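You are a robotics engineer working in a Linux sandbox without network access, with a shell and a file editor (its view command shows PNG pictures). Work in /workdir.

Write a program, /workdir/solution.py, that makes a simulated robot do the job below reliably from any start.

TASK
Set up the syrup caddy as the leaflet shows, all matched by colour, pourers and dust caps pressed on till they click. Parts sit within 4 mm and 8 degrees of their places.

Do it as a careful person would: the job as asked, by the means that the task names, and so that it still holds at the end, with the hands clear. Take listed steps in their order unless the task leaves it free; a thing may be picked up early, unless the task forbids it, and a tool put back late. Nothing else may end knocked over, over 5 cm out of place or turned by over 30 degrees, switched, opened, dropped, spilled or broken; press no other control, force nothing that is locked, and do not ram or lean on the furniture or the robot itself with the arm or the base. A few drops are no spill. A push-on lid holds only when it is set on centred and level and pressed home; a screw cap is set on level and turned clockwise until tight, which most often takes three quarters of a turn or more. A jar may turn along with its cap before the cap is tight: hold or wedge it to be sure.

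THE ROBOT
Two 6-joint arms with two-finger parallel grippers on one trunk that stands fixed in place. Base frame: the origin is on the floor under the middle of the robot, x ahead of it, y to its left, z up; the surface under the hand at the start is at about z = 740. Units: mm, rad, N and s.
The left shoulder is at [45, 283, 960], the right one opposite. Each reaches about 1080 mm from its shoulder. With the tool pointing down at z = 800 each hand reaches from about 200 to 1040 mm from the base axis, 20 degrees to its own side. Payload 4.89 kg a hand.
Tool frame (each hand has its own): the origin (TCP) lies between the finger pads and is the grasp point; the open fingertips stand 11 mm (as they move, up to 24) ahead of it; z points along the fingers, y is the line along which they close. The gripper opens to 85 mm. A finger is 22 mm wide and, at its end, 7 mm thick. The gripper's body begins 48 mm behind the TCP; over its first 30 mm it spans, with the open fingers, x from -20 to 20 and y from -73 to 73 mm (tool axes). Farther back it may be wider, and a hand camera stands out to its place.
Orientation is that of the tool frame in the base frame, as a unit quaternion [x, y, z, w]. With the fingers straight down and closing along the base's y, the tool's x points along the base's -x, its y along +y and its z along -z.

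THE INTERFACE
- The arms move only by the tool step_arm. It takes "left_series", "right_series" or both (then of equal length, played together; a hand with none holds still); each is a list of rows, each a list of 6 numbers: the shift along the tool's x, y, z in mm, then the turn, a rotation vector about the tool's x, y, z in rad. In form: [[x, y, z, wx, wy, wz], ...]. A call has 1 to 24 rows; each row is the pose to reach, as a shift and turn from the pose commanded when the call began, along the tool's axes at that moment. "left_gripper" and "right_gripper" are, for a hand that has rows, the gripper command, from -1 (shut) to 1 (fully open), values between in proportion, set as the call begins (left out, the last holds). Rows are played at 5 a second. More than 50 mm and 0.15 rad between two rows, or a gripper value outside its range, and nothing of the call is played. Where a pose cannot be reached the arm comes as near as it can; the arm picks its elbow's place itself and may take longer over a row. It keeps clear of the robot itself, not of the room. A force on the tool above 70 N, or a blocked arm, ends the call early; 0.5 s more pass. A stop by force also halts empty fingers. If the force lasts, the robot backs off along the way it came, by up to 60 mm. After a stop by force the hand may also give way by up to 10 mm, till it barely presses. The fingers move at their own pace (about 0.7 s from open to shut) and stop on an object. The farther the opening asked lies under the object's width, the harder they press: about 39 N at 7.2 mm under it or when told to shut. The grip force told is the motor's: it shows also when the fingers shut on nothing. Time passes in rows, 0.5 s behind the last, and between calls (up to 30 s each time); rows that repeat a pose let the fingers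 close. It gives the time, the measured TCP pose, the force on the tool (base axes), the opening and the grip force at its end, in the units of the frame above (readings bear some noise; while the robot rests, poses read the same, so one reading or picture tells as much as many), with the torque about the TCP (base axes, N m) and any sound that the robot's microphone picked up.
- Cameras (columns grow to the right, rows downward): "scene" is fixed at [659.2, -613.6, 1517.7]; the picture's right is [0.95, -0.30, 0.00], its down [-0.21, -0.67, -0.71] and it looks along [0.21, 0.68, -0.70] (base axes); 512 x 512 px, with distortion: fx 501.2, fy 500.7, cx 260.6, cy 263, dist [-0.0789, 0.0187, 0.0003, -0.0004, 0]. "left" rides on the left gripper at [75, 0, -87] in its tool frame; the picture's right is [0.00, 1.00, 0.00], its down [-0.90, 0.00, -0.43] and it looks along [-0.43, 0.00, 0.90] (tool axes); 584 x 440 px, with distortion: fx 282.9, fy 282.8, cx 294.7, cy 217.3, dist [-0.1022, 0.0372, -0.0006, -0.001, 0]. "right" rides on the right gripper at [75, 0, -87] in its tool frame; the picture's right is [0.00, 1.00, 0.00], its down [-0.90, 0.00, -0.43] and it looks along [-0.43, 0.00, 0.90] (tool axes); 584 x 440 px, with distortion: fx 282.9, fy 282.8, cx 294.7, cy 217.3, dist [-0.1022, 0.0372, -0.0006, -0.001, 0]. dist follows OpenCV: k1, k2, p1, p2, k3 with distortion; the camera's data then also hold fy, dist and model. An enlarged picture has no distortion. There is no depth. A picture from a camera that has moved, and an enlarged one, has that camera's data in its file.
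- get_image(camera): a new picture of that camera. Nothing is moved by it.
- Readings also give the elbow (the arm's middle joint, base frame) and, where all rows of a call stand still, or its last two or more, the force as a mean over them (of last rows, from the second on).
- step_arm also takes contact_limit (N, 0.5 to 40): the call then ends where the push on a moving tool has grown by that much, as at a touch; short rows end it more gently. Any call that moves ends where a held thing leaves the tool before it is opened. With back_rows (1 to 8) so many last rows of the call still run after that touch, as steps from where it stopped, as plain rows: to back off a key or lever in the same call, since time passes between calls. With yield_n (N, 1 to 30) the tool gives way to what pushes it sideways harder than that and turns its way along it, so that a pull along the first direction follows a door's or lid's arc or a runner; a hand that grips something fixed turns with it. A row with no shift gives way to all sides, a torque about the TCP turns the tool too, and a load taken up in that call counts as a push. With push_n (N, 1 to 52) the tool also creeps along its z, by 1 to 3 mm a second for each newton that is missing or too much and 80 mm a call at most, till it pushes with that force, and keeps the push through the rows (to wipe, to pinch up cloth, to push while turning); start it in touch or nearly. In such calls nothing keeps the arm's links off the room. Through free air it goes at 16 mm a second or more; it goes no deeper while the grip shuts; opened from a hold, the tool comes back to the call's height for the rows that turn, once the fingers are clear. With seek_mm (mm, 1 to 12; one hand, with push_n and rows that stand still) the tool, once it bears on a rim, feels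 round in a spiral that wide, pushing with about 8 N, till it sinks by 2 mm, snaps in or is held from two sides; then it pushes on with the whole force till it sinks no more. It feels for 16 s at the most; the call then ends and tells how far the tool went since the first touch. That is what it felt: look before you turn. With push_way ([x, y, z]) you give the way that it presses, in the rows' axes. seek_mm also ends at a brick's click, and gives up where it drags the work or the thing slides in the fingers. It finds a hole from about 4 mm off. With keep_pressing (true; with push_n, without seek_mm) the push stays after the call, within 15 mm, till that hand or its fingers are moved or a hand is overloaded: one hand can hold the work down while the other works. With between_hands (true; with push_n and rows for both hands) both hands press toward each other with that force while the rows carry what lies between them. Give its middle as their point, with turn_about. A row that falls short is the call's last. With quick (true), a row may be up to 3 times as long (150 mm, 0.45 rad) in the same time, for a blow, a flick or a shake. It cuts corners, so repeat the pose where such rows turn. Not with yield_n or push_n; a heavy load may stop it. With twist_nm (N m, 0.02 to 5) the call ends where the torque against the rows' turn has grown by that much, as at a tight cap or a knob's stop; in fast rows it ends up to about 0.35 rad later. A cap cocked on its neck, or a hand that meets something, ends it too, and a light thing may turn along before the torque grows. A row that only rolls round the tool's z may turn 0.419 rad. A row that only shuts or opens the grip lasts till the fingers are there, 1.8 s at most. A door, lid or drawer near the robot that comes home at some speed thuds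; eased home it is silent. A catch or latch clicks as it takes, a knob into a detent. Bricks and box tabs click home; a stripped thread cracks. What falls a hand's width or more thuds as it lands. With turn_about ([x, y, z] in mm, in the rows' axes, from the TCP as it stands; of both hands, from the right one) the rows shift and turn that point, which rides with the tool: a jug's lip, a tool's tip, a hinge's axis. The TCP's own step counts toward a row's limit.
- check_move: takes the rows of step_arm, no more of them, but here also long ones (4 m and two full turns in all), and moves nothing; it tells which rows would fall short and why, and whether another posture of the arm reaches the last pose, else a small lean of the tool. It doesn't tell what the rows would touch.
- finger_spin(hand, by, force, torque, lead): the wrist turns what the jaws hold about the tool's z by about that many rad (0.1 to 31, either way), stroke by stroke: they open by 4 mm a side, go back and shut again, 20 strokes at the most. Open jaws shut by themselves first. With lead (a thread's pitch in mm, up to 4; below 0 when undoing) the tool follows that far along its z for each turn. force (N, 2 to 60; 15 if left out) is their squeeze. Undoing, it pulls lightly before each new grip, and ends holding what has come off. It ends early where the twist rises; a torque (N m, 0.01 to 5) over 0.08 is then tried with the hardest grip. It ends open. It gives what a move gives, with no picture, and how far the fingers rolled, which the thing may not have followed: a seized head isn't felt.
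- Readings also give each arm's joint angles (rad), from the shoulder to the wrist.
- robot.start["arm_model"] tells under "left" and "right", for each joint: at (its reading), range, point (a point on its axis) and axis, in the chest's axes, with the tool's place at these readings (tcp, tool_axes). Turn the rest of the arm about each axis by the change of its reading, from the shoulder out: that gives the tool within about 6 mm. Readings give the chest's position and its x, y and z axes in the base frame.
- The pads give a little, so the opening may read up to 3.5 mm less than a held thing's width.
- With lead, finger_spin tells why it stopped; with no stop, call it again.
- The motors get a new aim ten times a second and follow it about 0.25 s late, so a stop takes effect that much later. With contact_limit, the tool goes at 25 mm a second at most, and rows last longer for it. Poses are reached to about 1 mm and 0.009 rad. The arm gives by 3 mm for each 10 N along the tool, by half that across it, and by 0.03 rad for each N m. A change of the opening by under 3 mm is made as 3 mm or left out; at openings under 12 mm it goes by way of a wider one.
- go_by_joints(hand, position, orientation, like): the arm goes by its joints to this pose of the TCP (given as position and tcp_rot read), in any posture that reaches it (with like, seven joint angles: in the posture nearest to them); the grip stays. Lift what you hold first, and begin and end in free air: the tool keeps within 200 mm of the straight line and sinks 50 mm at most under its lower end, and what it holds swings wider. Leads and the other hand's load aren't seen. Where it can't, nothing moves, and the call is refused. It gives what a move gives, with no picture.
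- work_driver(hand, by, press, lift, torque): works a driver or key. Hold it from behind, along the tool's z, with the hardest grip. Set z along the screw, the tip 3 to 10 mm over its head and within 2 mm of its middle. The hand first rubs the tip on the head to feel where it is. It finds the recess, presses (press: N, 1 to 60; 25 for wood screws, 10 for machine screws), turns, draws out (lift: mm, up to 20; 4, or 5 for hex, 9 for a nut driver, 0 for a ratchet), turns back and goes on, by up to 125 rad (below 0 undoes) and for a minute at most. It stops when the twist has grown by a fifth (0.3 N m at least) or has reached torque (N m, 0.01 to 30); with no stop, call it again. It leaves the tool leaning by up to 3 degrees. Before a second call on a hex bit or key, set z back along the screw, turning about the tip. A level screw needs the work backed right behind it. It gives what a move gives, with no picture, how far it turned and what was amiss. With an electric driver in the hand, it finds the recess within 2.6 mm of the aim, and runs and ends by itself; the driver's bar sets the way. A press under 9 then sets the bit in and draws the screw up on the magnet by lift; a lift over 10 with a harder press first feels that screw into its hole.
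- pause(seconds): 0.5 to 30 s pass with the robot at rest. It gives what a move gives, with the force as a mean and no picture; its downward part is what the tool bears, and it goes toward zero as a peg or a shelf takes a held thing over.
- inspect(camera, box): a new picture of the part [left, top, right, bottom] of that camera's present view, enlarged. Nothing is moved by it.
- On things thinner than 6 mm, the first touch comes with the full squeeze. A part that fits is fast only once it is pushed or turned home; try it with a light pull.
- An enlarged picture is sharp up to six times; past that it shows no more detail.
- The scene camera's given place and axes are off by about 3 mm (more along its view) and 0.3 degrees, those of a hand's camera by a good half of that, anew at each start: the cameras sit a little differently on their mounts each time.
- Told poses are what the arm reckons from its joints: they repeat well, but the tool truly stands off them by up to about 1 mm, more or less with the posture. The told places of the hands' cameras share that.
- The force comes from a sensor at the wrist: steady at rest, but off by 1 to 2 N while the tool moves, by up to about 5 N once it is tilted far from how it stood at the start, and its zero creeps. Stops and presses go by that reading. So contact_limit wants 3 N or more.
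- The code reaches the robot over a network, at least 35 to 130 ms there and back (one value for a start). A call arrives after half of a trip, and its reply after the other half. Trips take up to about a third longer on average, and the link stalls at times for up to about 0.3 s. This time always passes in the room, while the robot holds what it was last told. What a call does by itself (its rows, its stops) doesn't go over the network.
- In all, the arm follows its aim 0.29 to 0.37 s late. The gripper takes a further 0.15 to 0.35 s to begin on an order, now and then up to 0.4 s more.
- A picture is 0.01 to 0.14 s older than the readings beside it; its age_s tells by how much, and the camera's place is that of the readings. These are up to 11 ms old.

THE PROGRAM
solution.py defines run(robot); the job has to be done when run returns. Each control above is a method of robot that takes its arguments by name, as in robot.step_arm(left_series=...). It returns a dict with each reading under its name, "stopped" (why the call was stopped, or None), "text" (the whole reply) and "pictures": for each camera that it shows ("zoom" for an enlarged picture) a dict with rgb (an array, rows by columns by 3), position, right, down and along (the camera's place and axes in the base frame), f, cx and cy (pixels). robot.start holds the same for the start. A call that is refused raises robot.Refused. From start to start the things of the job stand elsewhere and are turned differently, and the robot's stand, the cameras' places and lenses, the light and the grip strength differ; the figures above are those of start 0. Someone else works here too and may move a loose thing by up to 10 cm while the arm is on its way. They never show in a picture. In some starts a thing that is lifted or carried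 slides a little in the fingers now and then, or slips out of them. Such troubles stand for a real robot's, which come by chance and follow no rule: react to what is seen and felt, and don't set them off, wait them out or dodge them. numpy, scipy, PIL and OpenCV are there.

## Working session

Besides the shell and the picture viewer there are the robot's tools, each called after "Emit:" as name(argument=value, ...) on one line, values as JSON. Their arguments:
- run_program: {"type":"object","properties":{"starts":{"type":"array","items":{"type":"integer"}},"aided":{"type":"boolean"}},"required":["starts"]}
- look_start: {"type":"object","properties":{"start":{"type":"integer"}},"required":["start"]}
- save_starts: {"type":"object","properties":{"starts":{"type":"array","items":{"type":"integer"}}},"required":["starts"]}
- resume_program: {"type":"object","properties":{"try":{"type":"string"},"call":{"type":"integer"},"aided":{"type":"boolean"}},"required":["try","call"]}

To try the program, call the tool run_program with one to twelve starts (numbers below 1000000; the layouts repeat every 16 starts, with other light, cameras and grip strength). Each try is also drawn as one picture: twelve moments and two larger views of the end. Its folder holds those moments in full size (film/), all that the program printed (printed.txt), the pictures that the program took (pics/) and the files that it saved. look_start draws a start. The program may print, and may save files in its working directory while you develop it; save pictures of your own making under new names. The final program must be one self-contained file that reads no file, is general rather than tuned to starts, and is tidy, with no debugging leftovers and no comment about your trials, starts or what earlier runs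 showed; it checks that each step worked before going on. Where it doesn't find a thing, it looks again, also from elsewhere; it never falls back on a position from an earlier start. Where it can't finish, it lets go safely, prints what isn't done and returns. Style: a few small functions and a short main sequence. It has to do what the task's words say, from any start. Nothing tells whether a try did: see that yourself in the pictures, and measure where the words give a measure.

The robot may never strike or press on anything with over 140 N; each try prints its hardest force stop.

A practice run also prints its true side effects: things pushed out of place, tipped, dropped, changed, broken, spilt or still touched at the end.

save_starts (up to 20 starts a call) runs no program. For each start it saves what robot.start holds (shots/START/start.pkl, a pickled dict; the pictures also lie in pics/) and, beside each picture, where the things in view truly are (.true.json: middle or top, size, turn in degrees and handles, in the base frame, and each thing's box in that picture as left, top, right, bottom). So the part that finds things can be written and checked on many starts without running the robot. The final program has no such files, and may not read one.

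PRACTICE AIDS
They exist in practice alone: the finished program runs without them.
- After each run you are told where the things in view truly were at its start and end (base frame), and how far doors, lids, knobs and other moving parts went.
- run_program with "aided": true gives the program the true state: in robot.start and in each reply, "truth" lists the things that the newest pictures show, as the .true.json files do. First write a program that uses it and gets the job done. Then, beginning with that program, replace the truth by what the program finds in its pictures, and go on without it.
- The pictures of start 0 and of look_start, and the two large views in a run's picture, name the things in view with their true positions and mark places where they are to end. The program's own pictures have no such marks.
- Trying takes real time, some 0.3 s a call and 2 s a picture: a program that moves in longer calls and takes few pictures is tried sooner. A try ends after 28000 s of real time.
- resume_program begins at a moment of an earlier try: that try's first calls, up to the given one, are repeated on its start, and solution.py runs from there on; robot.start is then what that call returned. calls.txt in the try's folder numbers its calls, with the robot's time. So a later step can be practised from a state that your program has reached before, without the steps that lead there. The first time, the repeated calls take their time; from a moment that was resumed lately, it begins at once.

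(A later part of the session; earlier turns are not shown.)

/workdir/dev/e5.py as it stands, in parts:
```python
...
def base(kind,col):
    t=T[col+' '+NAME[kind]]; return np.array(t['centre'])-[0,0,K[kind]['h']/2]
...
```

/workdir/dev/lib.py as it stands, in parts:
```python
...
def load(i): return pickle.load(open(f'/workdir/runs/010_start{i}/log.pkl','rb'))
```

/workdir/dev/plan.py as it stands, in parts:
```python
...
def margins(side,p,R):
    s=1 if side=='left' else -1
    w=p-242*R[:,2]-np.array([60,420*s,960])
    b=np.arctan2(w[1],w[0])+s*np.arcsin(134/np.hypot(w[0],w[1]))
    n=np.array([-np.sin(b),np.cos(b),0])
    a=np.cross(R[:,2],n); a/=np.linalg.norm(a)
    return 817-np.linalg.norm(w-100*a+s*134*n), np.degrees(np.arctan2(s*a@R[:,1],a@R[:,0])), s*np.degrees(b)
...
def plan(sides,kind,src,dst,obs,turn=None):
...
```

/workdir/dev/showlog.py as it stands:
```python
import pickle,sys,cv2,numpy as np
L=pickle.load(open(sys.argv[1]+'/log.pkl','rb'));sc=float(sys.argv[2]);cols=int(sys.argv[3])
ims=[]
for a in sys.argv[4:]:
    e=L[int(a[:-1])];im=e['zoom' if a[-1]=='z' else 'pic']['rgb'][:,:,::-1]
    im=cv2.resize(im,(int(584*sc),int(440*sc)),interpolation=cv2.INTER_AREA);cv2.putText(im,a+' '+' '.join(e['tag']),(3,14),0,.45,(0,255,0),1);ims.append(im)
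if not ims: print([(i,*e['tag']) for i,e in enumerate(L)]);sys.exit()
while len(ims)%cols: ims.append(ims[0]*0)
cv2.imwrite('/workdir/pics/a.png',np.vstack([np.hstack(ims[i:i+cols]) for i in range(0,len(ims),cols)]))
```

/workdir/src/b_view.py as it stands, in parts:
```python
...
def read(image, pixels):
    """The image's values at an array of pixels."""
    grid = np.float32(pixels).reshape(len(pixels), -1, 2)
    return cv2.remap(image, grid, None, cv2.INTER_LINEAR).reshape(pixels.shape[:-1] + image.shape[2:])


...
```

Emit:
run_program(starts=[8,9,10,11,12,13], aided=true)

```text
start 8: the program ran to its end; ended at 397 s after 258 calls; force stops 0; side effects: none; picture: runs/011_start8/film.png
truly, at the start (base frame, mm): marble syrup caddy middle [837.0, 134.0, 757.0], turned -106.0 degrees; purple syrup bottle middle [803.0, 357.0, 799.0], turned -109.0 degrees; red syrup bottle middle [980.0, 445.0, 799.0], turned -86.0 degrees; blue syrup bottle middle [1005.0, 317.0, 799.0], turned -67.0 degrees; yellow syrup bottle middle [791.0, 476.0, 799.0], turned -65.0 degrees; purple pourer middle [929.0, -197.0, 776.0], turned -82.0 degrees; purple dust cap middle [759.0, -80.0, 759.0], turned -108.0 degrees; red pourer middle [913.0, -82.0, 776.0], turned -82.0 degrees; red dust cap middle [830.0, -282.0, 759.0], turned -71.0 degrees; blue pourer middle [938.0, -254.0, 776.0], turned -82.0 degrees; blue dust cap middle [844.0, -70.0, 759.0], turned -109.0 degrees; yellow pourer middle [921.0, -140.0, 776.0], turned -82.0 degrees; yellow dust cap middle [817.0, -158.0, 759.0], turned -57.0 degrees; beech pourer rest middle [925.0, -168.0, 751.0], turned -82.0 degrees
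truly, at the end (base frame, mm): marble syrup caddy middle [837.0, 134.0, 757.0], turned -106.0 degrees; purple syrup bottle middle [890.0, 402.0, 765.0], turned 83.0 degrees; red syrup bottle middle [854.0, 170.0, 809.0], turned -107.0 degrees; blue syrup bottle middle [831.0, 94.0, 809.0], turned -105.0 degrees; yellow syrup bottle middle [809.0, 16.0, 809.0], turned -107.0 degrees; purple pourer middle [829.0, -85.0, 754.0], turned -21.0 degrees; purple dust cap middle [760.0, -55.0, 759.0], turned -119.0 degrees; red pourer middle [723.0, -75.0, 754.0], turned 159.0 degrees; red dust cap middle [830.0, -279.0, 759.0], turned -76.0 degrees; blue pourer middle [693.0, -103.0, 754.0], turned 56.0 degrees; blue dust cap middle [859.0, -47.0, 759.0], turned -87.0 degrees; yellow pourer middle [682.0, -194.0, 754.0], turned -140.0 degrees; yellow dust cap middle [811.0, -55.0, 759.0], turned 71.0 degrees; beech pourer rest middle [925.0, -169.0, 751.0], turned -82.0 degrees
bottle red ('left', 40) [ 0.82 33.   12.    1.    1.  ]
    -> [ 0.21 -0.8   0.  ] -107.0 0
bottle blue ('left', 40) [ 0.85 42.    3.    0.96  0.99]
    -> [-0.74  0.1   0.  ] -105.0 0
bottle yellow ('left', 46) [ 0.82 42.    0.    0.98  0.98]
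    -> [-0.69 -0.99  0.  ] -107.0 0
DROP bottle purple 18 None [ 0.  7. 59.] 0 -111.0
DROP bottle purple 45 None [87. 38. 25.] 91 83.0
DROP cap purple 12 None [ 1. 25. 19.] 0 -119.0
DROP cap red 25 None [ 0.  3. 19.] 0 -76.0
DROP cap blue 60 None [ 1.  7. 19.] 0 -111.0
DROP cap yellow 160 thud, thud [ -6. 103.  19.] 180 71.0
DROP pourer red 15 None [11. 48. 14.] 93 -4.0
DROP pourer yellow 35 None [-96.  -5.  14.] 93 42.0
DROP pourer purple 60 None [29. 65. 14.] 93 -21.0
DROP pourer blue 140 thud [-107.   67.   14.] 93 56.0
END bottle purple [890. 402. 765.] 91 83.0
END cap purple [760. -55. 759.] 0 -119.0
END cap red [ 830. -279.  759.] 0 -76.0
END cap blue [859. -47. 759.] 0 -87.0
END cap yellow [811. -55. 759.] 180 71.0
END pourer purple [829. -85. 754.] 93 -21.0
END pourer red [723. -75. 754.] 93 159.0
END pourer blue [ 693. -103.  754.] 93 56.0
END pourer yellow [ 682. -194.  754.] 93 -140.0

start 9: the program ran to its end; ended at 374 s after 264 calls; force stops 0; side effects: none; picture: runs/011_start9/film.png
truly, at the start (base frame, mm): marble syrup caddy middle [869.0, 136.0, 757.0], turned -102.0 degrees; purple syrup bottle middle [770.0, 366.0, 799.0], turned -98.0 degrees; red syrup bottle middle [1024.0, 441.0, 799.0], turned -88.0 degrees; blue syrup bottle middle [873.0, 369.0, 799.0], turned -65.0 degrees; yellow syrup bottle middle [860.0, 480.0, 799.0], turned -80.0 degrees; purple pourer middle [929.0, -254.0, 776.0], turned -101.0 degrees; purple dust cap middle [735.0, -123.0, 759.0], turned -120.0 degrees; red pourer middle [950.0, -140.0, 776.0], turned -101.0 degrees; red dust cap middle [783.0, -205.0, 759.0], turned -56.0 degrees; blue pourer middle [918.0, -311.0, 776.0], turned -101.0 degrees; blue dust cap middle [729.0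, -20.0, 759.0], turned -98.0 degrees; yellow pourer middle [940.0, -197.0, 776.0], turned -101.0 degrees; yellow dust cap middle [830.0, -110.0, 759.0], turned -65.0 degrees
truly, at the end (base frame, mm): marble syrup caddy middle [869.0, 136.0, 757.0], turned -102.0 degrees; purple syrup bottle middle [771.0, 386.0, 799.0], turned -108.0 degrees; red syrup bottle middle [884.0, 173.0, 809.0], turned -103.0 degrees; blue syrup bottle middle [866.0, 95.0, 809.0], turned -101.0 degrees; yellow syrup bottle middle [849.0, 18.0, 809.0], turned -101.0 degrees; purple pourer middle [807.0, -164.0, 754.0], turned -92.0 degrees; purple dust cap middle [738.0, -98.0, 759.0], turned -130.0 degrees; red pourer middle [828.0, -64.0, 754.0], turned -1.0 degrees; red dust cap middle [779.0, -179.0, 759.0], turned -51.0 degrees; blue pourer middle [678.0, -234.0, 754.0], turned -101.0 degrees; blue dust cap middle [722.0, -25.0, 750.0], turned -4.0 degrees; yellow pourer middle [784.0, -116.0, 754.0], turned -111.0 degrees; yellow dust cap middle [810.0, -254.0, 750.0], turned 169.0 degrees; beech pourer rest middle [934.0, -225.0, 751.0], turned -101.0 degrees
bottle red ('left', 40) [ 0.82 30.   15.    1.    1.  ]
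    -> [ 0.81 -0.88  0.  ] -103.0 0
bottle blue ('left', 40) [ 0.82 39.    3.    0.97  0.99]
    -> [-0.55 -0.63  0.  ] -101.0 0
bottle yellow ('left', 46) [ 0.82 39.   18.    0.98  0.96]
    -> [-0.92  0.63  0.  ] -101.0 0
DROP bottle purple 18 None [ 0.  4. 59.] 0 -98.0
DROP bottle purple 45 None [ 0.  7. 59.] 0 -101.0
DROP bottle purple 120 thud [ 1.  9. 59.] 0 -108.0
DROP cap purple 12 None [ 3. 25. 19.] 0 -130.0
DROP cap red 25 None [-4. 26. 19.] 0 -51.0
DROP cap blue 60 None [-7. -5. 10.] 93 -4.0
DROP cap yellow 160 thud [ -20. -144.   10.] 93 169.0
DROP pourer red 15 None [ 8. 46. 14.] 93 -1.0
DROP pourer yellow 35 None [-76.  34.  14.] 93 -111.0
DROP pourer purple 60 None [-53.   6.  14.] 93 -92.0
DROP pourer blue 140 thud [-42.  16.  14.] 93 -101.0
END bottle purple [771. 386. 799.] 0 -108.0
END cap purple [738. -98. 759.] 0 -130.0
END cap red [ 779. -179.  759.] 0 -51.0
END cap blue [722. -25. 750.] 93 -4.0
END cap yellow [ 810. -254.  750.] 93 169.0
END pourer purple [ 807. -164.  754.] 93 -92.0
END pourer red [828. -64. 754.] 93 -1.0
END pourer blue [ 678. -234.  754.] 93 -101.0
END pourer yellow [ 784. -116.  754.] 93 -111.0

start 10: the program ran to its end; ended at 390 s after 265 calls; force stops 0; side effects: none; picture: runs/011_start10/film.png
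truly, at the start (base frame, mm): marble syrup caddy middle [852.0, 137.0, 757.0], turned -113.0 degrees; purple syrup bottle middle [861.0, 359.0, 799.0], turned -114.0 degrees; red syrup bottle middle [991.0, 442.0, 799.0], turned -73.0 degrees; blue syrup bottle middle [1025.0, 362.0, 799.0], turned -72.0 degrees; yellow syrup bottle middle [877.0, 487.0, 799.0], turned -53.0 degrees; purple pourer middle [917.0, -221.0, 776.0], turned -93.0 degrees; purple dust cap middle [767.0, -86.0, 759.0], turned -124.0 degrees; red pourer middle [924.0, -105.0, 776.0], turned -93.0 degrees; red dust cap middle [753.0, -261.0, 759.0], turned -101.0 degrees; blue pourer middle [913.0, -279.0, 776.0], turned -93.0 degrees; blue dust cap middle [852.0, -66.0, 759.0], turned -72.0 degrees; yellow pourer middle [920.0, -163.0, 776.0], turned -93.0 degrees; yellow dust cap middle [842.0, -174.0, 759.0], turned -116.0 degrees
truly, at the end (base frame, mm): marble syrup caddy middle [852.0, 137.0, 757.0], turned -113.0 degrees; purple syrup bottle middle [945.0, 315.0, 766.0], turned -125.0 degrees; red syrup bottle middle [872.0, 172.0, 809.0], turned -113.0 degrees; blue syrup bottle middle [841.0, 98.0, 809.0], turned -114.0 degrees; yellow syrup bottle middle [811.0, 24.0, 809.0], turned -112.0 degrees; purple pourer middle [796.0, -131.0, 754.0], turned -142.0 degrees; purple dust cap middle [769.0, -59.0, 759.0], turned -111.0 degrees; red pourer middle [697.0, -149.0, 754.0], turned 8.0 degrees; red dust cap middle [714.0, -272.0, 759.0], turned -117.0 degrees; blue pourer middle [835.0, -218.0, 759.0], turned -72.0 degrees; blue dust cap middle [863.0, -44.0, 750.0], turned 179.0 degrees; yellow pourer middle [785.0, -76.0, 754.0], turned -132.0 degrees; yellow dust cap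 middle [821.0, -277.0, 750.0], turned 94.0 degrees; beech pourer rest middle [919.0, -191.0, 751.0], turned -93.0 degrees
bottle red ('left', 40) [ 0.82 48.    9.    0.96  0.99]
    -> [-1.15  0.52  0.  ] -113.0 0
bottle blue ('left', 46) [ 0.82 45.    3.    0.95  0.98]
    -> [-0.89  0.16  0.  ] -114.0 0
bottle yellow ('left', 40) [ 0.85 57.   -3.    0.95  0.99]
    -> [ 0.36 -0.2   0.  ] -112.0 0
DROP bottle purple 18 None [ 0.  3. 59.] 0 -111.0
DROP bottle purple 45 None [-1.  4. 59.] 0 -105.0
DROP bottle purple 120 thud [ 85. -51.  26.] 90 -125.0
DROP cap purple 12 None [ 2. 26. 19.] 0 -111.0
DROP cap red 25 None [ 4.  6. 19.] 0 -117.0
DROP cap blue 60 None [11. 22. 10.] 93 179.0
DROP cap yellow 160 thud, thud [ -21. -103.   10.] 93 94.0
DROP pourer red 15 None [45. -4. 14.] 93 -104.0
DROP pourer yellow 35 None [-68.  26.  19.] 65 -100.0
DROP pourer purple 60 None [-64.  39.  14.] 93 -142.0
DROP pourer blue 140 thud [-25. -28.  19.] 65 -72.0
END bottle purple [945. 315. 766.] 90 -125.0
END cap purple [769. -59. 759.] 0 -111.0
END cap red [ 714. -272.  759.] 0 -117.0
END cap blue [863. -44. 750.] 93 179.0
END cap yellow [ 821. -277.  750.] 93 94.0
END pourer purple [ 796. -131.  754.] 93 -142.0
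END pourer red [ 697. -149.  754.] 93 8.0
END pourer blue [ 835. -218.  759.] 65 -72.0
END pourer yellow [785. -76. 754.] 93 -132.0

start 11: the program ran to its end; ended at 376 s after 250 calls; force stops 0; side effects: none; picture: runs/011_start11/film.png
truly, at the start (base frame, mm): marble syrup caddy middle [927.0, 138.0, 757.0], turned -104.0 degrees; purple syrup bottle middle [747.0, 262.0, 799.0], turned -58.0 degrees; red syrup bottle middle [1056.0, 458.0, 799.0], turned -122.0 degrees; blue syrup bottle middle [940.0, 403.0, 799.0], turned -73.0 degrees; yellow syrup bottle middle [805.0, 402.0, 799.0], turned -69.0 degrees; purple pourer middle [947.0, -212.0, 776.0], turned -103.0 degrees; purple dust cap middle [875.0, -150.0, 759.0], turned -75.0 degrees; red pourer middle [974.0, -99.0, 776.0], turned -103.0 degrees; red dust cap middle [753.0, -158.0, 759.0], turned -98.0 degrees; blue pourer middle [933.0, -268.0, 776.0], turned -103.0 degrees; blue dust cap middle [857.0, -88.0, 759.0], turned -104.0 degrees; yellow pourer middle [960.0, -155.0, 776.0], turned -103.0 degrees; yellow dust cap middle [786.0, -221.0, 759.0], turned -120.0 degrees
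truly, at the end (base frame, mm): marble syrup caddy middle [927.0, 138.0, 757.0], turned -104.0 degrees; purple syrup bottle middle [773.0, 198.0, 765.0], turned 27.0 degrees; red syrup bottle middle [944.0, 175.0, 809.0], turned -104.0 degrees; blue syrup bottle middle [923.0, 98.0, 809.0], turned -102.0 degrees; yellow syrup bottle middle [904.0, 20.0, 809.0], turned -106.0 degrees; purple pourer middle [661.0, -239.0, 754.0], turned -90.0 degrees; purple dust cap middle [874.0, -124.0, 759.0], turned -72.0 degrees; red pourer middle [719.0, -36.0, 770.0], turned -89.0 degrees; red dust cap middle [755.0, -135.0, 759.0], turned -97.0 degrees; blue pourer middle [739.0, -157.0, 754.0], turned 86.0 degrees; blue dust cap middle [856.0, -82.0, 759.0], turned -106.0 degrees; yellow pourer middle [652.0, -194.0, 754.0], turned -114.0 degrees; yellow dust cap middle [832.0, -167.0, 759.0], turned -119.0 degrees; beech pourer rest middle [953.0, -183.0, 751.0], turned -103.0 degrees
bottle red ('left', 40) [ 0.85 27.   45.    0.99  0.93]
    -> [ 1.5  -0.36  0.  ] -104.0 0
bottle blue ('left', 40) [ 0.82 33.    3.    0.99  0.99]
    -> [-0.14  0.26  0.  ] -102.0 0
bottle yellow ('left', 40) [ 0.82 36.    0.    0.99  0.99]
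    -> [ 0.21 -0.11  0.  ] -106.0 0
DROP bottle purple 18 None [-1.  5. 59.] 0 -57.0
DROP bottle purple 45 None [ 27. -69.  25.] 91 27.0
DROP cap purple 12 None [-1. 26. 19.] 0 -72.0
DROP cap red 25 None [ 2. 23. 19.] 0 -98.0
DROP cap blue 60 None [-1.  6. 19.] 0 -106.0
DROP cap yellow 160 None [46. 54. 19.] 0 -119.0
DROP pourer red 15 None [-1. 14. 30.] 0 -89.0
DROP pourer yellow 35 None [-63.  15.  14.] 93 -102.0
DROP pourer purple 60 None [-79.   2.  14.] 93 -88.0
DROP pourer blue 140 thud [-21.  73.  14.] 93 86.0
END bottle purple [773. 198. 765.] 91 27.0
END cap purple [ 874. -124.  759.] 0 -72.0
END cap red [ 755. -135.  759.] 0 -97.0
END cap blue [856. -82. 759.] 0 -106.0
END cap yellow [ 832. -167.  759.] 0 -119.0
END pourer purple [ 661. -239.  754.] 93 -90.0
END pourer red [719. -36. 770.] 0 -89.0
END pourer blue [ 739. -157.  754.] 93 86.0
END pourer yellow [ 652. -194.  754.] 93 -114.0

start 12: the program ran to its end; ended at 392 s after 264 calls; force stops 0; side effects: none; picture: runs/011_start12/film.png
truly, at the start (base frame, mm): marble syrup caddy middle [888.0, 139.0, 757.0], turned -85.0 degrees; purple syrup bottle middle [767.0, 301.0, 799.0], turned -105.0 degrees; red syrup bottle middle [950.0, 464.0, 799.0], turned -65.0 degrees; blue syrup bottle middle [916.0, 374.0, 799.0], turned -86.0 degrees; yellow syrup bottle middle [826.0, 463.0, 799.0], turned -95.0 degrees; purple pourer middle [965.0, -234.0, 776.0], turned -91.0 degrees; purple dust cap middle [802.0, -79.0, 759.0], turned -86.0 degrees; red pourer middle [967.0, -118.0, 776.0], turned -91.0 degrees; red dust cap middle [770.0, -159.0, 759.0], turned -118.0 degrees; blue pourer middle [964.0, -292.0, 776.0], turned -91.0 degrees; blue dust cap middle [745.0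, -34.0, 759.0], turned -71.0 degrees; yellow pourer middle [966.0, -176.0, 776.0], turned -91.0 degrees; yellow dust cap middle [870.0, -133.0, 759.0], turned -69.0 degrees
truly, at the end (base frame, mm): marble syrup caddy middle [888.0, 139.0, 757.0], turned -85.0 degrees; purple syrup bottle middle [696.0, 81.0, 765.0], turned 64.0 degrees; red syrup bottle middle [890.0, 179.0, 809.0], turned -87.0 degrees; blue syrup bottle middle [897.0, 100.0, 809.0], turned -86.0 degrees; yellow syrup bottle middle [906.0, 19.0, 809.0], turned -86.0 degrees; purple pourer middle [736.0, -108.0, 754.0], turned -107.0 degrees; purple dust cap middle [804.0, -53.0, 759.0], turned -82.0 degrees; red pourer middle [628.0, -105.0, 754.0], turned 150.0 degrees; red dust cap middle [799.0, -217.0, 759.0], turned -119.0 degrees; blue pourer middle [656.0, -218.0, 754.0], turned -96.0 degrees; blue dust cap middle [701.0, 26.0, 750.0], turned -39.0 degrees; yellow pourer middle [663.0, -98.0, 754.0], turned 16.0 degrees; yellow dust cap middle [869.0, -123.0, 759.0], turned -65.0 degrees; beech pourer rest middle [966.0, -205.0, 751.0], turned -91.0 degrees
bottle red ('left', 40) [ 0.82 33.   12.    1.    1.  ]
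    -> [-0.49 -0.37  0.  ] -87.0 0
bottle blue ('left', 40) [ 0.82 21.   21.    0.99  0.97]
    -> [-0.46  0.32  0.  ] -85.0 0
bottle yellow ('left', 52) [ 0.82 30.   39.    0.9   0.9 ]
    -> [ 1.56 -0.98  0.  ] -86.0 0
DROP bottle purple 18 None [ 1.  7. 59.] 0 -107.0
DROP bottle purple 45 None [ 0.  8. 59.] 0 -111.0
DROP bottle purple 120 thud [ -72. -235.   25.] 91 64.0
DROP cap purple 12 None [ 2. 26. 19.] 0 -82.0
DROP cap red 25 None [ 29. -58.  19.] 0 -119.0
DROP cap blue 60 None [-44.  60.  10.] 93 -39.0
DROP cap yellow 160 thud [-1. 10. 19.] 0 -65.0
DROP pourer red 15 None [-54.   0.  14.] 93 -88.0
DROP pourer yellow 35 None [-55.  41.  14.] 93 -162.0
DROP pourer purple 60 None [-44.  22.  14.] 93 -107.0
DROP pourer blue 140 thud [-64.  12.  14.] 93 -96.0
END bottle purple [696.  81. 765.] 91 64.0
END cap purple [804. -53. 759.] 0 -82.0
END cap red [ 799. -217.  759.] 0 -119.0
END cap blue [701.  26. 750.] 93 -39.0
END cap yellow [ 869. -123.  759.] 0 -65.0
END pourer purple [ 736. -108.  754.] 93 -107.0
END pourer red [ 628. -105.  754.] 93 150.0
END pourer blue [ 656. -218.  754.] 93 -96.0
END pourer yellow [663. -98. 754.] 93 16.0

start 13: the program crashed; ended at 47 s after 29 calls; force stops 0; side effects: none; picture: runs/011_start13/film.png
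truly, at the start (base frame, mm): marble syrup caddy middle [891.0, 129.0, 757.0], turned -81.0 degrees; purple syrup bottle middle [766.0, 321.0, 799.0], turned -89.0 degrees; red syrup bottle middle [948.0, 473.0, 799.0], turned -77.0 degrees; blue syrup bottle middle [992.0, 353.0, 799.0], turned -64.0 degrees; yellow syrup bottle middle [843.0, 446.0, 799.0], turned -54.0 degrees; purple pourer middle [927.0, -216.0, 776.0], turned -103.0 degrees; purple dust cap middle [777.0, -143.0, 759.0], turned -88.0 degrees; red pourer middle [953.0, -103.0, 776.0], turned -103.0 degrees; red dust cap middle [854.0, -175.0, 759.0], turned -96.0 degrees; blue pourer middle [914.0, -272.0, 776.0], turned -103.0 degrees; blue dust cap middle [757.0, -36.0, 759.0], turned -90.0 degrees; yellow pourer middle [940.0, -159.0, 776.0], turned -103.0 degrees; yellow dust cap middle [785.0, -216.0, 759.0], turned -68.0 degrees
truly, at the end (base frame, mm): marble syrup caddy middle [891.0, 129.0, 757.0], turned -81.0 degrees; purple syrup bottle middle [766.0, 321.0, 799.0], turned -89.0 degrees; red syrup bottle middle [948.0, 473.0, 799.0], turned -77.0 degrees; blue syrup bottle middle [992.0, 353.0, 799.0], turned -64.0 degrees; yellow syrup bottle middle [843.0, 446.0, 799.0], turned -54.0 degrees; purple pourer middle [927.0, -216.0, 776.0], turned -103.0 degrees; purple dust cap middle [777.0, -143.0, 759.0], turned -88.0 degrees; red pourer middle [953.0, -103.0, 776.0], turned -103.0 degrees; red dust cap middle [854.0, -175.0, 759.0], turned -96.0 degrees; blue pourer middle [914.0, -272.0, 776.0], turned -103.0 degrees; blue dust cap middle [757.0, -36.0, 759.0], turned -90.0 degrees; yellow pourer middle [940.0, -159.0, 776.0], turned -103.0 degrees; yellow dust cap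 middle [785.0, -216.0, 759.0], turned -68.0 degrees
Traceback (most recent call last):
  File "solution.py", line 192, in run
    for col in C: label(robot,A,col,'loose',[45])
                  ~~~~~^^^^^^^^^^^^^^^^^^^^^^^^^^
  File "solution.py", line 160, in label
    if m[0]>10 and m[1]>7 and m[2]<12: A.go(p,R,width=85);snap(robot,A,(tag,'bottle',col),b,half=60)
                                                          ~~~~^^^^^^^^^^^^^^^^^^^^^^^^^^^^^^^^^^^^^^
  File "solution.py", line 95, in snap
    u,v=proj(c,P); z=robot.inspect(camera=A.side,box=[int(u-half*1.32),int(v-half),int(u+half*1.32),int(v+half)])['pictures']['zoom']
                     ~~~~~~~~~~~~~^^^^^^^^^^^^^^^^^^^^^^^^^^^^^^^^^^^^^^^^^^^^^^^^^^^^^^^^^^^^^^^^^^^^^^^^^^^^^^^
Refused: -30 is not a number from 0 to 440
```

```bash
cd /workdir; tail -12 runs/011_start13/calls.txt | cut -c1-600; python - <<'EOF'
import pickle,numpy as np
np.set_printoptions(precision=2,suppress=True,linewidth=200)
exec(open('dev/base.py').read()+open('dev/plan.py').read())
L=pickle.load(open('runs/011_start13/log.pkl','rb'))
for e in L:
    if 'p' in e: print(e['tag'],e['side'],e['p'],e['R'][:,2],np.array(margins(e['side'],e['p'],e['R'])))
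EOF
ls runs/011_start13/pics | tail; python dev/showlog.py runs/011_start10 1 1
```

```text
17 29.7 s get_image
18 33.0 s step_arm
19 37.1 s step_arm
20 37.1 s get_image
21 39.2 s step_arm
22 39.3 s get_image
23 43.0 s step_arm
24 45.4 s step_arm
25 45.5 s get_image
26 45.5 s inspect
27 46.5 s step_arm
28 46.5 s get_image
('survey',) left [ 650.1  150.  1090.5] [ 0.64 -0.   -0.77] [330.32  12.92 -16.62]
('survey',) right [ 649.6 -149.9 1089.7] [ 0.64  0.   -0.76] [331.8   12.92 -16.61]
('cal',) left [782.1 119.3 958.2] [ 0.5   0.05 -0.86] [219.51  18.44 -16.  ]
('cal',) left [631.1 106.6 884. ] [ 0.94  0.08 -0.34] [388.88  12.49 -27.69]
('cal',) left [785.6   3.7 940.8] [ 0.45  0.54 -0.71] [ 89.15  79.52 -32.31]
('cal',) right [778.8 124.7 958.3] [ 0.5   0.03 -0.87] [ 94.81  25.8  -32.32]
('cal',) right [631.1 114.8 883.5] [ 0.94  0.05 -0.34] [242.56  16.75 -44.36]
('loose', 'bottle', 'purple') left [648.9 166.2 881.7] [ 0.5   0.68 -0.53] [299.88  78.08 -29.52]
024_right.json
024_right.png
027_right.json
027_right.png
031_left.json
031_left.png
032_zoom.json
032_zoom.png
034_left.json
034_left.png
[(0, 'survey'), (1, 'survey'), (2, 'surveyscene'), (3, 'cal'), (4, 'cal'), (5, 'cal'), (6, 'cal'), (7, 'cal'), (8, 'loose', 'bottle', 'purple'), (9, 'loose', 'bottle', 'red'), (10, 'loose', 'bottle', 'blue'), (11, 'loose', 'bottle', 'yellow'), (12, 'hover', 'bottle', 'red'), (13, 'held', 'bottle', 'red'), (14, 'target', 'bottle', 'red'), (15, 'last', 'bottle', 'red'), (16, 'after', 'bottle', 'red'), (17, 'hover', 'bottle', 'blue'), (18, 'held', 'bottle', 'blue'), (19, 'target', 'bottle', 'blue'), (20, 'last', 'bottle', 'blue'), (21, 'after', 'bottle', 'blue'), (22, 'hover', 'bottle', 'yellow'), (23, 'held', 'bottle', 'yellow'), (24, 'target', 'bottle', 'yellow'), (25, 'last',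 'bottle', 'yellow'), (26, 'after', 'bottle', 'yellow'), (27, 'seated', 'bottle', 'red'), (28, 'seated', 'bottle', 'blue'), (29, 'seated', 'bottle', 'blue'), (30, 'seated', 'bottle', 'yellow'), (31, 'seated', 'bottle', 'yellow'), (32, 'mid'), (33, 'mid'), (34, 'midscene'), (35, 'drop', 'bottle', 'purple'), (36, 'drop', 'bottle', 'purple'), (37, 'drop', 'bottle', 'purple'), (38, 'drop', 'cap', 'purple'), (39, 'drop', 'cap', 'red'), (40, 'drop', 'cap', 'blue'), (41, 'drop', 'cap', 'yellow'), (42, 'drop', 'pourer', 'red'), (43, 'drop', 'pourer', 'yellow'), (44, 'drop', 'pourer', 'purple'), (45, 'drop', 'pourer', 'blue'), (46, 'mess'), (47, 'mess'), (48, 'messscene'), (49, 'lying', 'bottle', 'purple'), (50, 'lying', 'cap', 'blue'), (51, 'lying', 'cap', 'yellow'), (52, 'lying', 'pourer', 'purple'), (53, 'lying', 'pourer', 'red'), (54, 'lying', 'pourer', 'blue'), (55, 'lying', 'pourer', 'yellow')]
```

View /workdir/runs/011_start13/film.png

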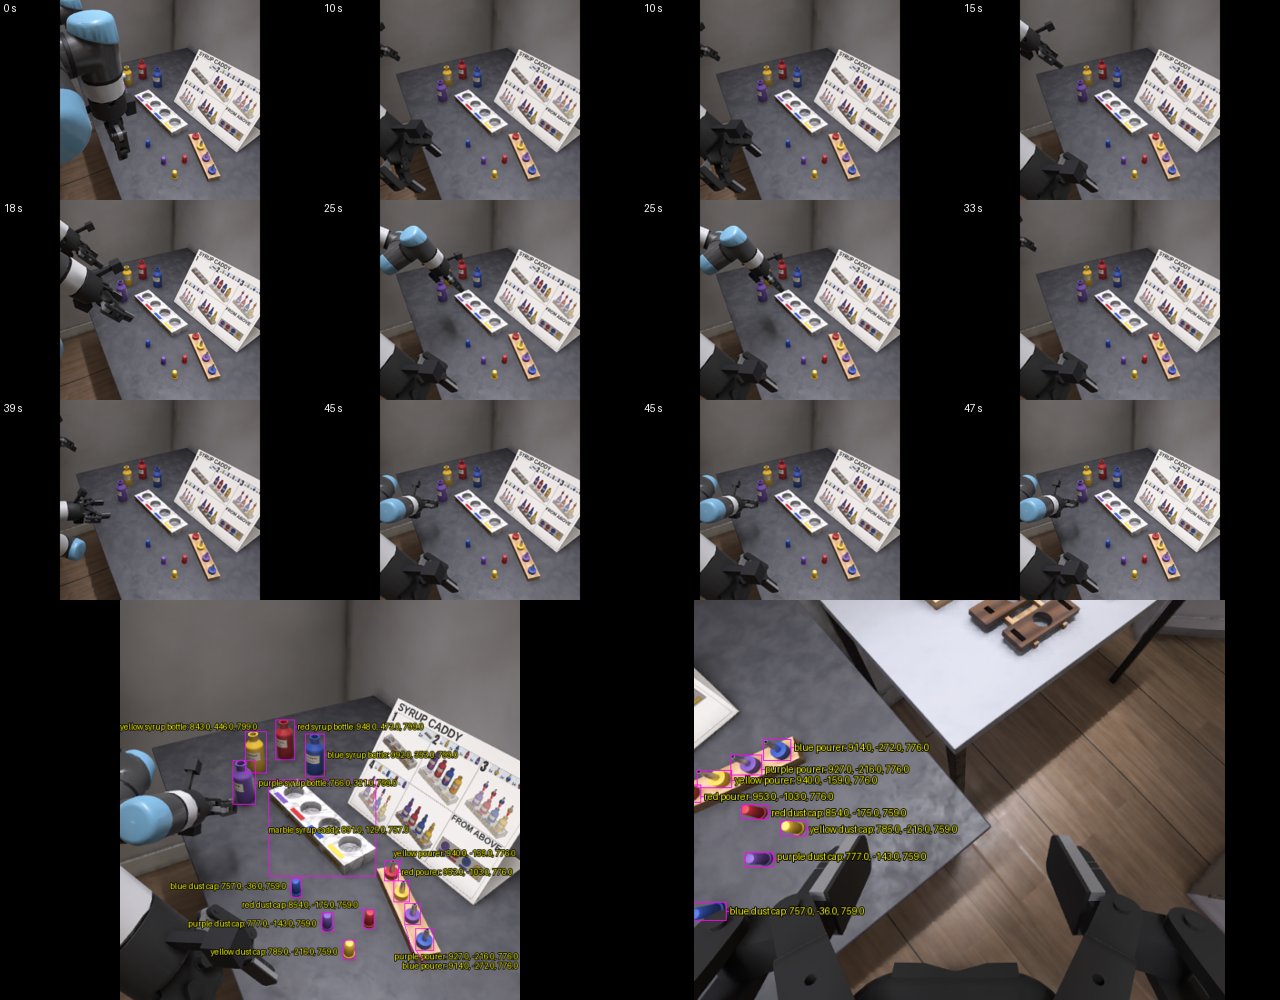

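```bash
cd /workdir; cat > solution.py <<'EOF'
def run(robot):
    print(robot.start['text'][:1500])
EOF
python dev/showlog.py runs/011_start10 0.75 4 0p 1p 46p 47p 8z 9z 10z 11z 27z 28z 29z 30z 49z 50z 52z 54z
```

```text
(no output)
```

Emit:
resume_program(try="011_start13", call=27, aided=true)

```text
start 13: the program ran to its end; ended at 46 s after 0 calls; force stops 0; side effects: none; picture: runs/012_start13/film.png
truly, at the start (base frame, mm): marble syrup caddy middle [891.0, 129.0, 757.0], turned -81.0 degrees; purple syrup bottle middle [766.0, 321.0, 799.0], turned -89.0 degrees; red syrup bottle middle [948.0, 473.0, 799.0], turned -77.0 degrees; blue syrup bottle middle [992.0, 353.0, 799.0], turned -64.0 degrees; yellow syrup bottle middle [843.0, 446.0, 799.0], turned -54.0 degrees; purple pourer middle [927.0, -216.0, 776.0], turned -103.0 degrees; purple dust cap middle [777.0, -143.0, 759.0], turned -88.0 degrees; red pourer middle [953.0, -103.0, 776.0], turned -103.0 degrees; red dust cap middle [854.0, -175.0, 759.0], turned -96.0 degrees; blue pourer middle [914.0, -272.0, 776.0], turned -103.0 degrees; blue dust cap middle [757.0, -36.0, 759.0], turned -90.0 degrees; yellow pourer middle [940.0, -159.0, 776.0], turned -103.0 degrees; yellow dust cap middle [785.0, -216.0, 759.0], turned -68.0 degrees
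truly, at the end (base frame, mm): marble syrup caddy middle [891.0, 129.0, 757.0], turned -81.0 degrees; purple syrup bottle middle [766.0, 321.0, 799.0], turned -89.0 degrees; red syrup bottle middle [948.0, 473.0, 799.0], turned -77.0 degrees; blue syrup bottle middle [992.0, 353.0, 799.0], turned -64.0 degrees; yellow syrup bottle middle [843.0, 446.0, 799.0], turned -54.0 degrees; purple pourer middle [927.0, -216.0, 776.0], turned -103.0 degrees; purple dust cap middle [777.0, -143.0, 759.0], turned -88.0 degrees; red pourer middle [953.0, -103.0, 776.0], turned -103.0 degrees; red dust cap middle [854.0, -175.0, 759.0], turned -96.0 degrees; blue pourer middle [914.0, -272.0, 776.0], turned -103.0 degrees; blue dust cap middle [757.0, -36.0, 759.0], turned -90.0 degrees; yellow pourer middle [940.0, -159.0, 776.0], turned -103.0 degrees; yellow dust cap middle [785.0, -216.0, 759.0], turned -68.0 degrees
time: 46.5
left_position: [650.9, 168.2, 881.8]
left_tcp_rot: [0.781, 0.397, 0.43, -0.218]
left_ft_force: [0.4, -1.7, -1.8]
left_ft_torque: [0.34, 0.04, 0.18]
left_grip_width: 85.3
left_finger_force: 0.0
left_joint angles: [0.51, 0.67, 0.0, 1.773, 2.628, 2.566, -1.791]
left_elbow: [286.7, 285.1, 1293.0]
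left hand out of reach, approached as far as the arm can: row 1 (row 1: the arm would meet the robot's body; short by 37.0 mm and 0.0 rad)
right_position: [561.7, -400.4, 1059.9]
right_tcp_rot: [0.885, -0.319, 0.32, 0.116]
right_ft_force: [-1.4, 3.2, -1.0]
right_ft_torque: [-0.38, -0.22, -0.15]
right_grip_width: 85.3
right_finger_force: 0.1
right_joint angles: [-0.042, -0.113, 0.0, 2.196, 2.669, 1.969, -2.613]
right_elbow: [12.0, -411.3, 1382.0]
left joints allow a turn about the tool's z of: [0.0, -2.443]
chest position: [-0.1, -0.2, 960.0]
chest axes: [[1.0, 0.0, 0.0], [0.0, 1.0, 0.0], [0.0, 0.0, 1.0]]
```

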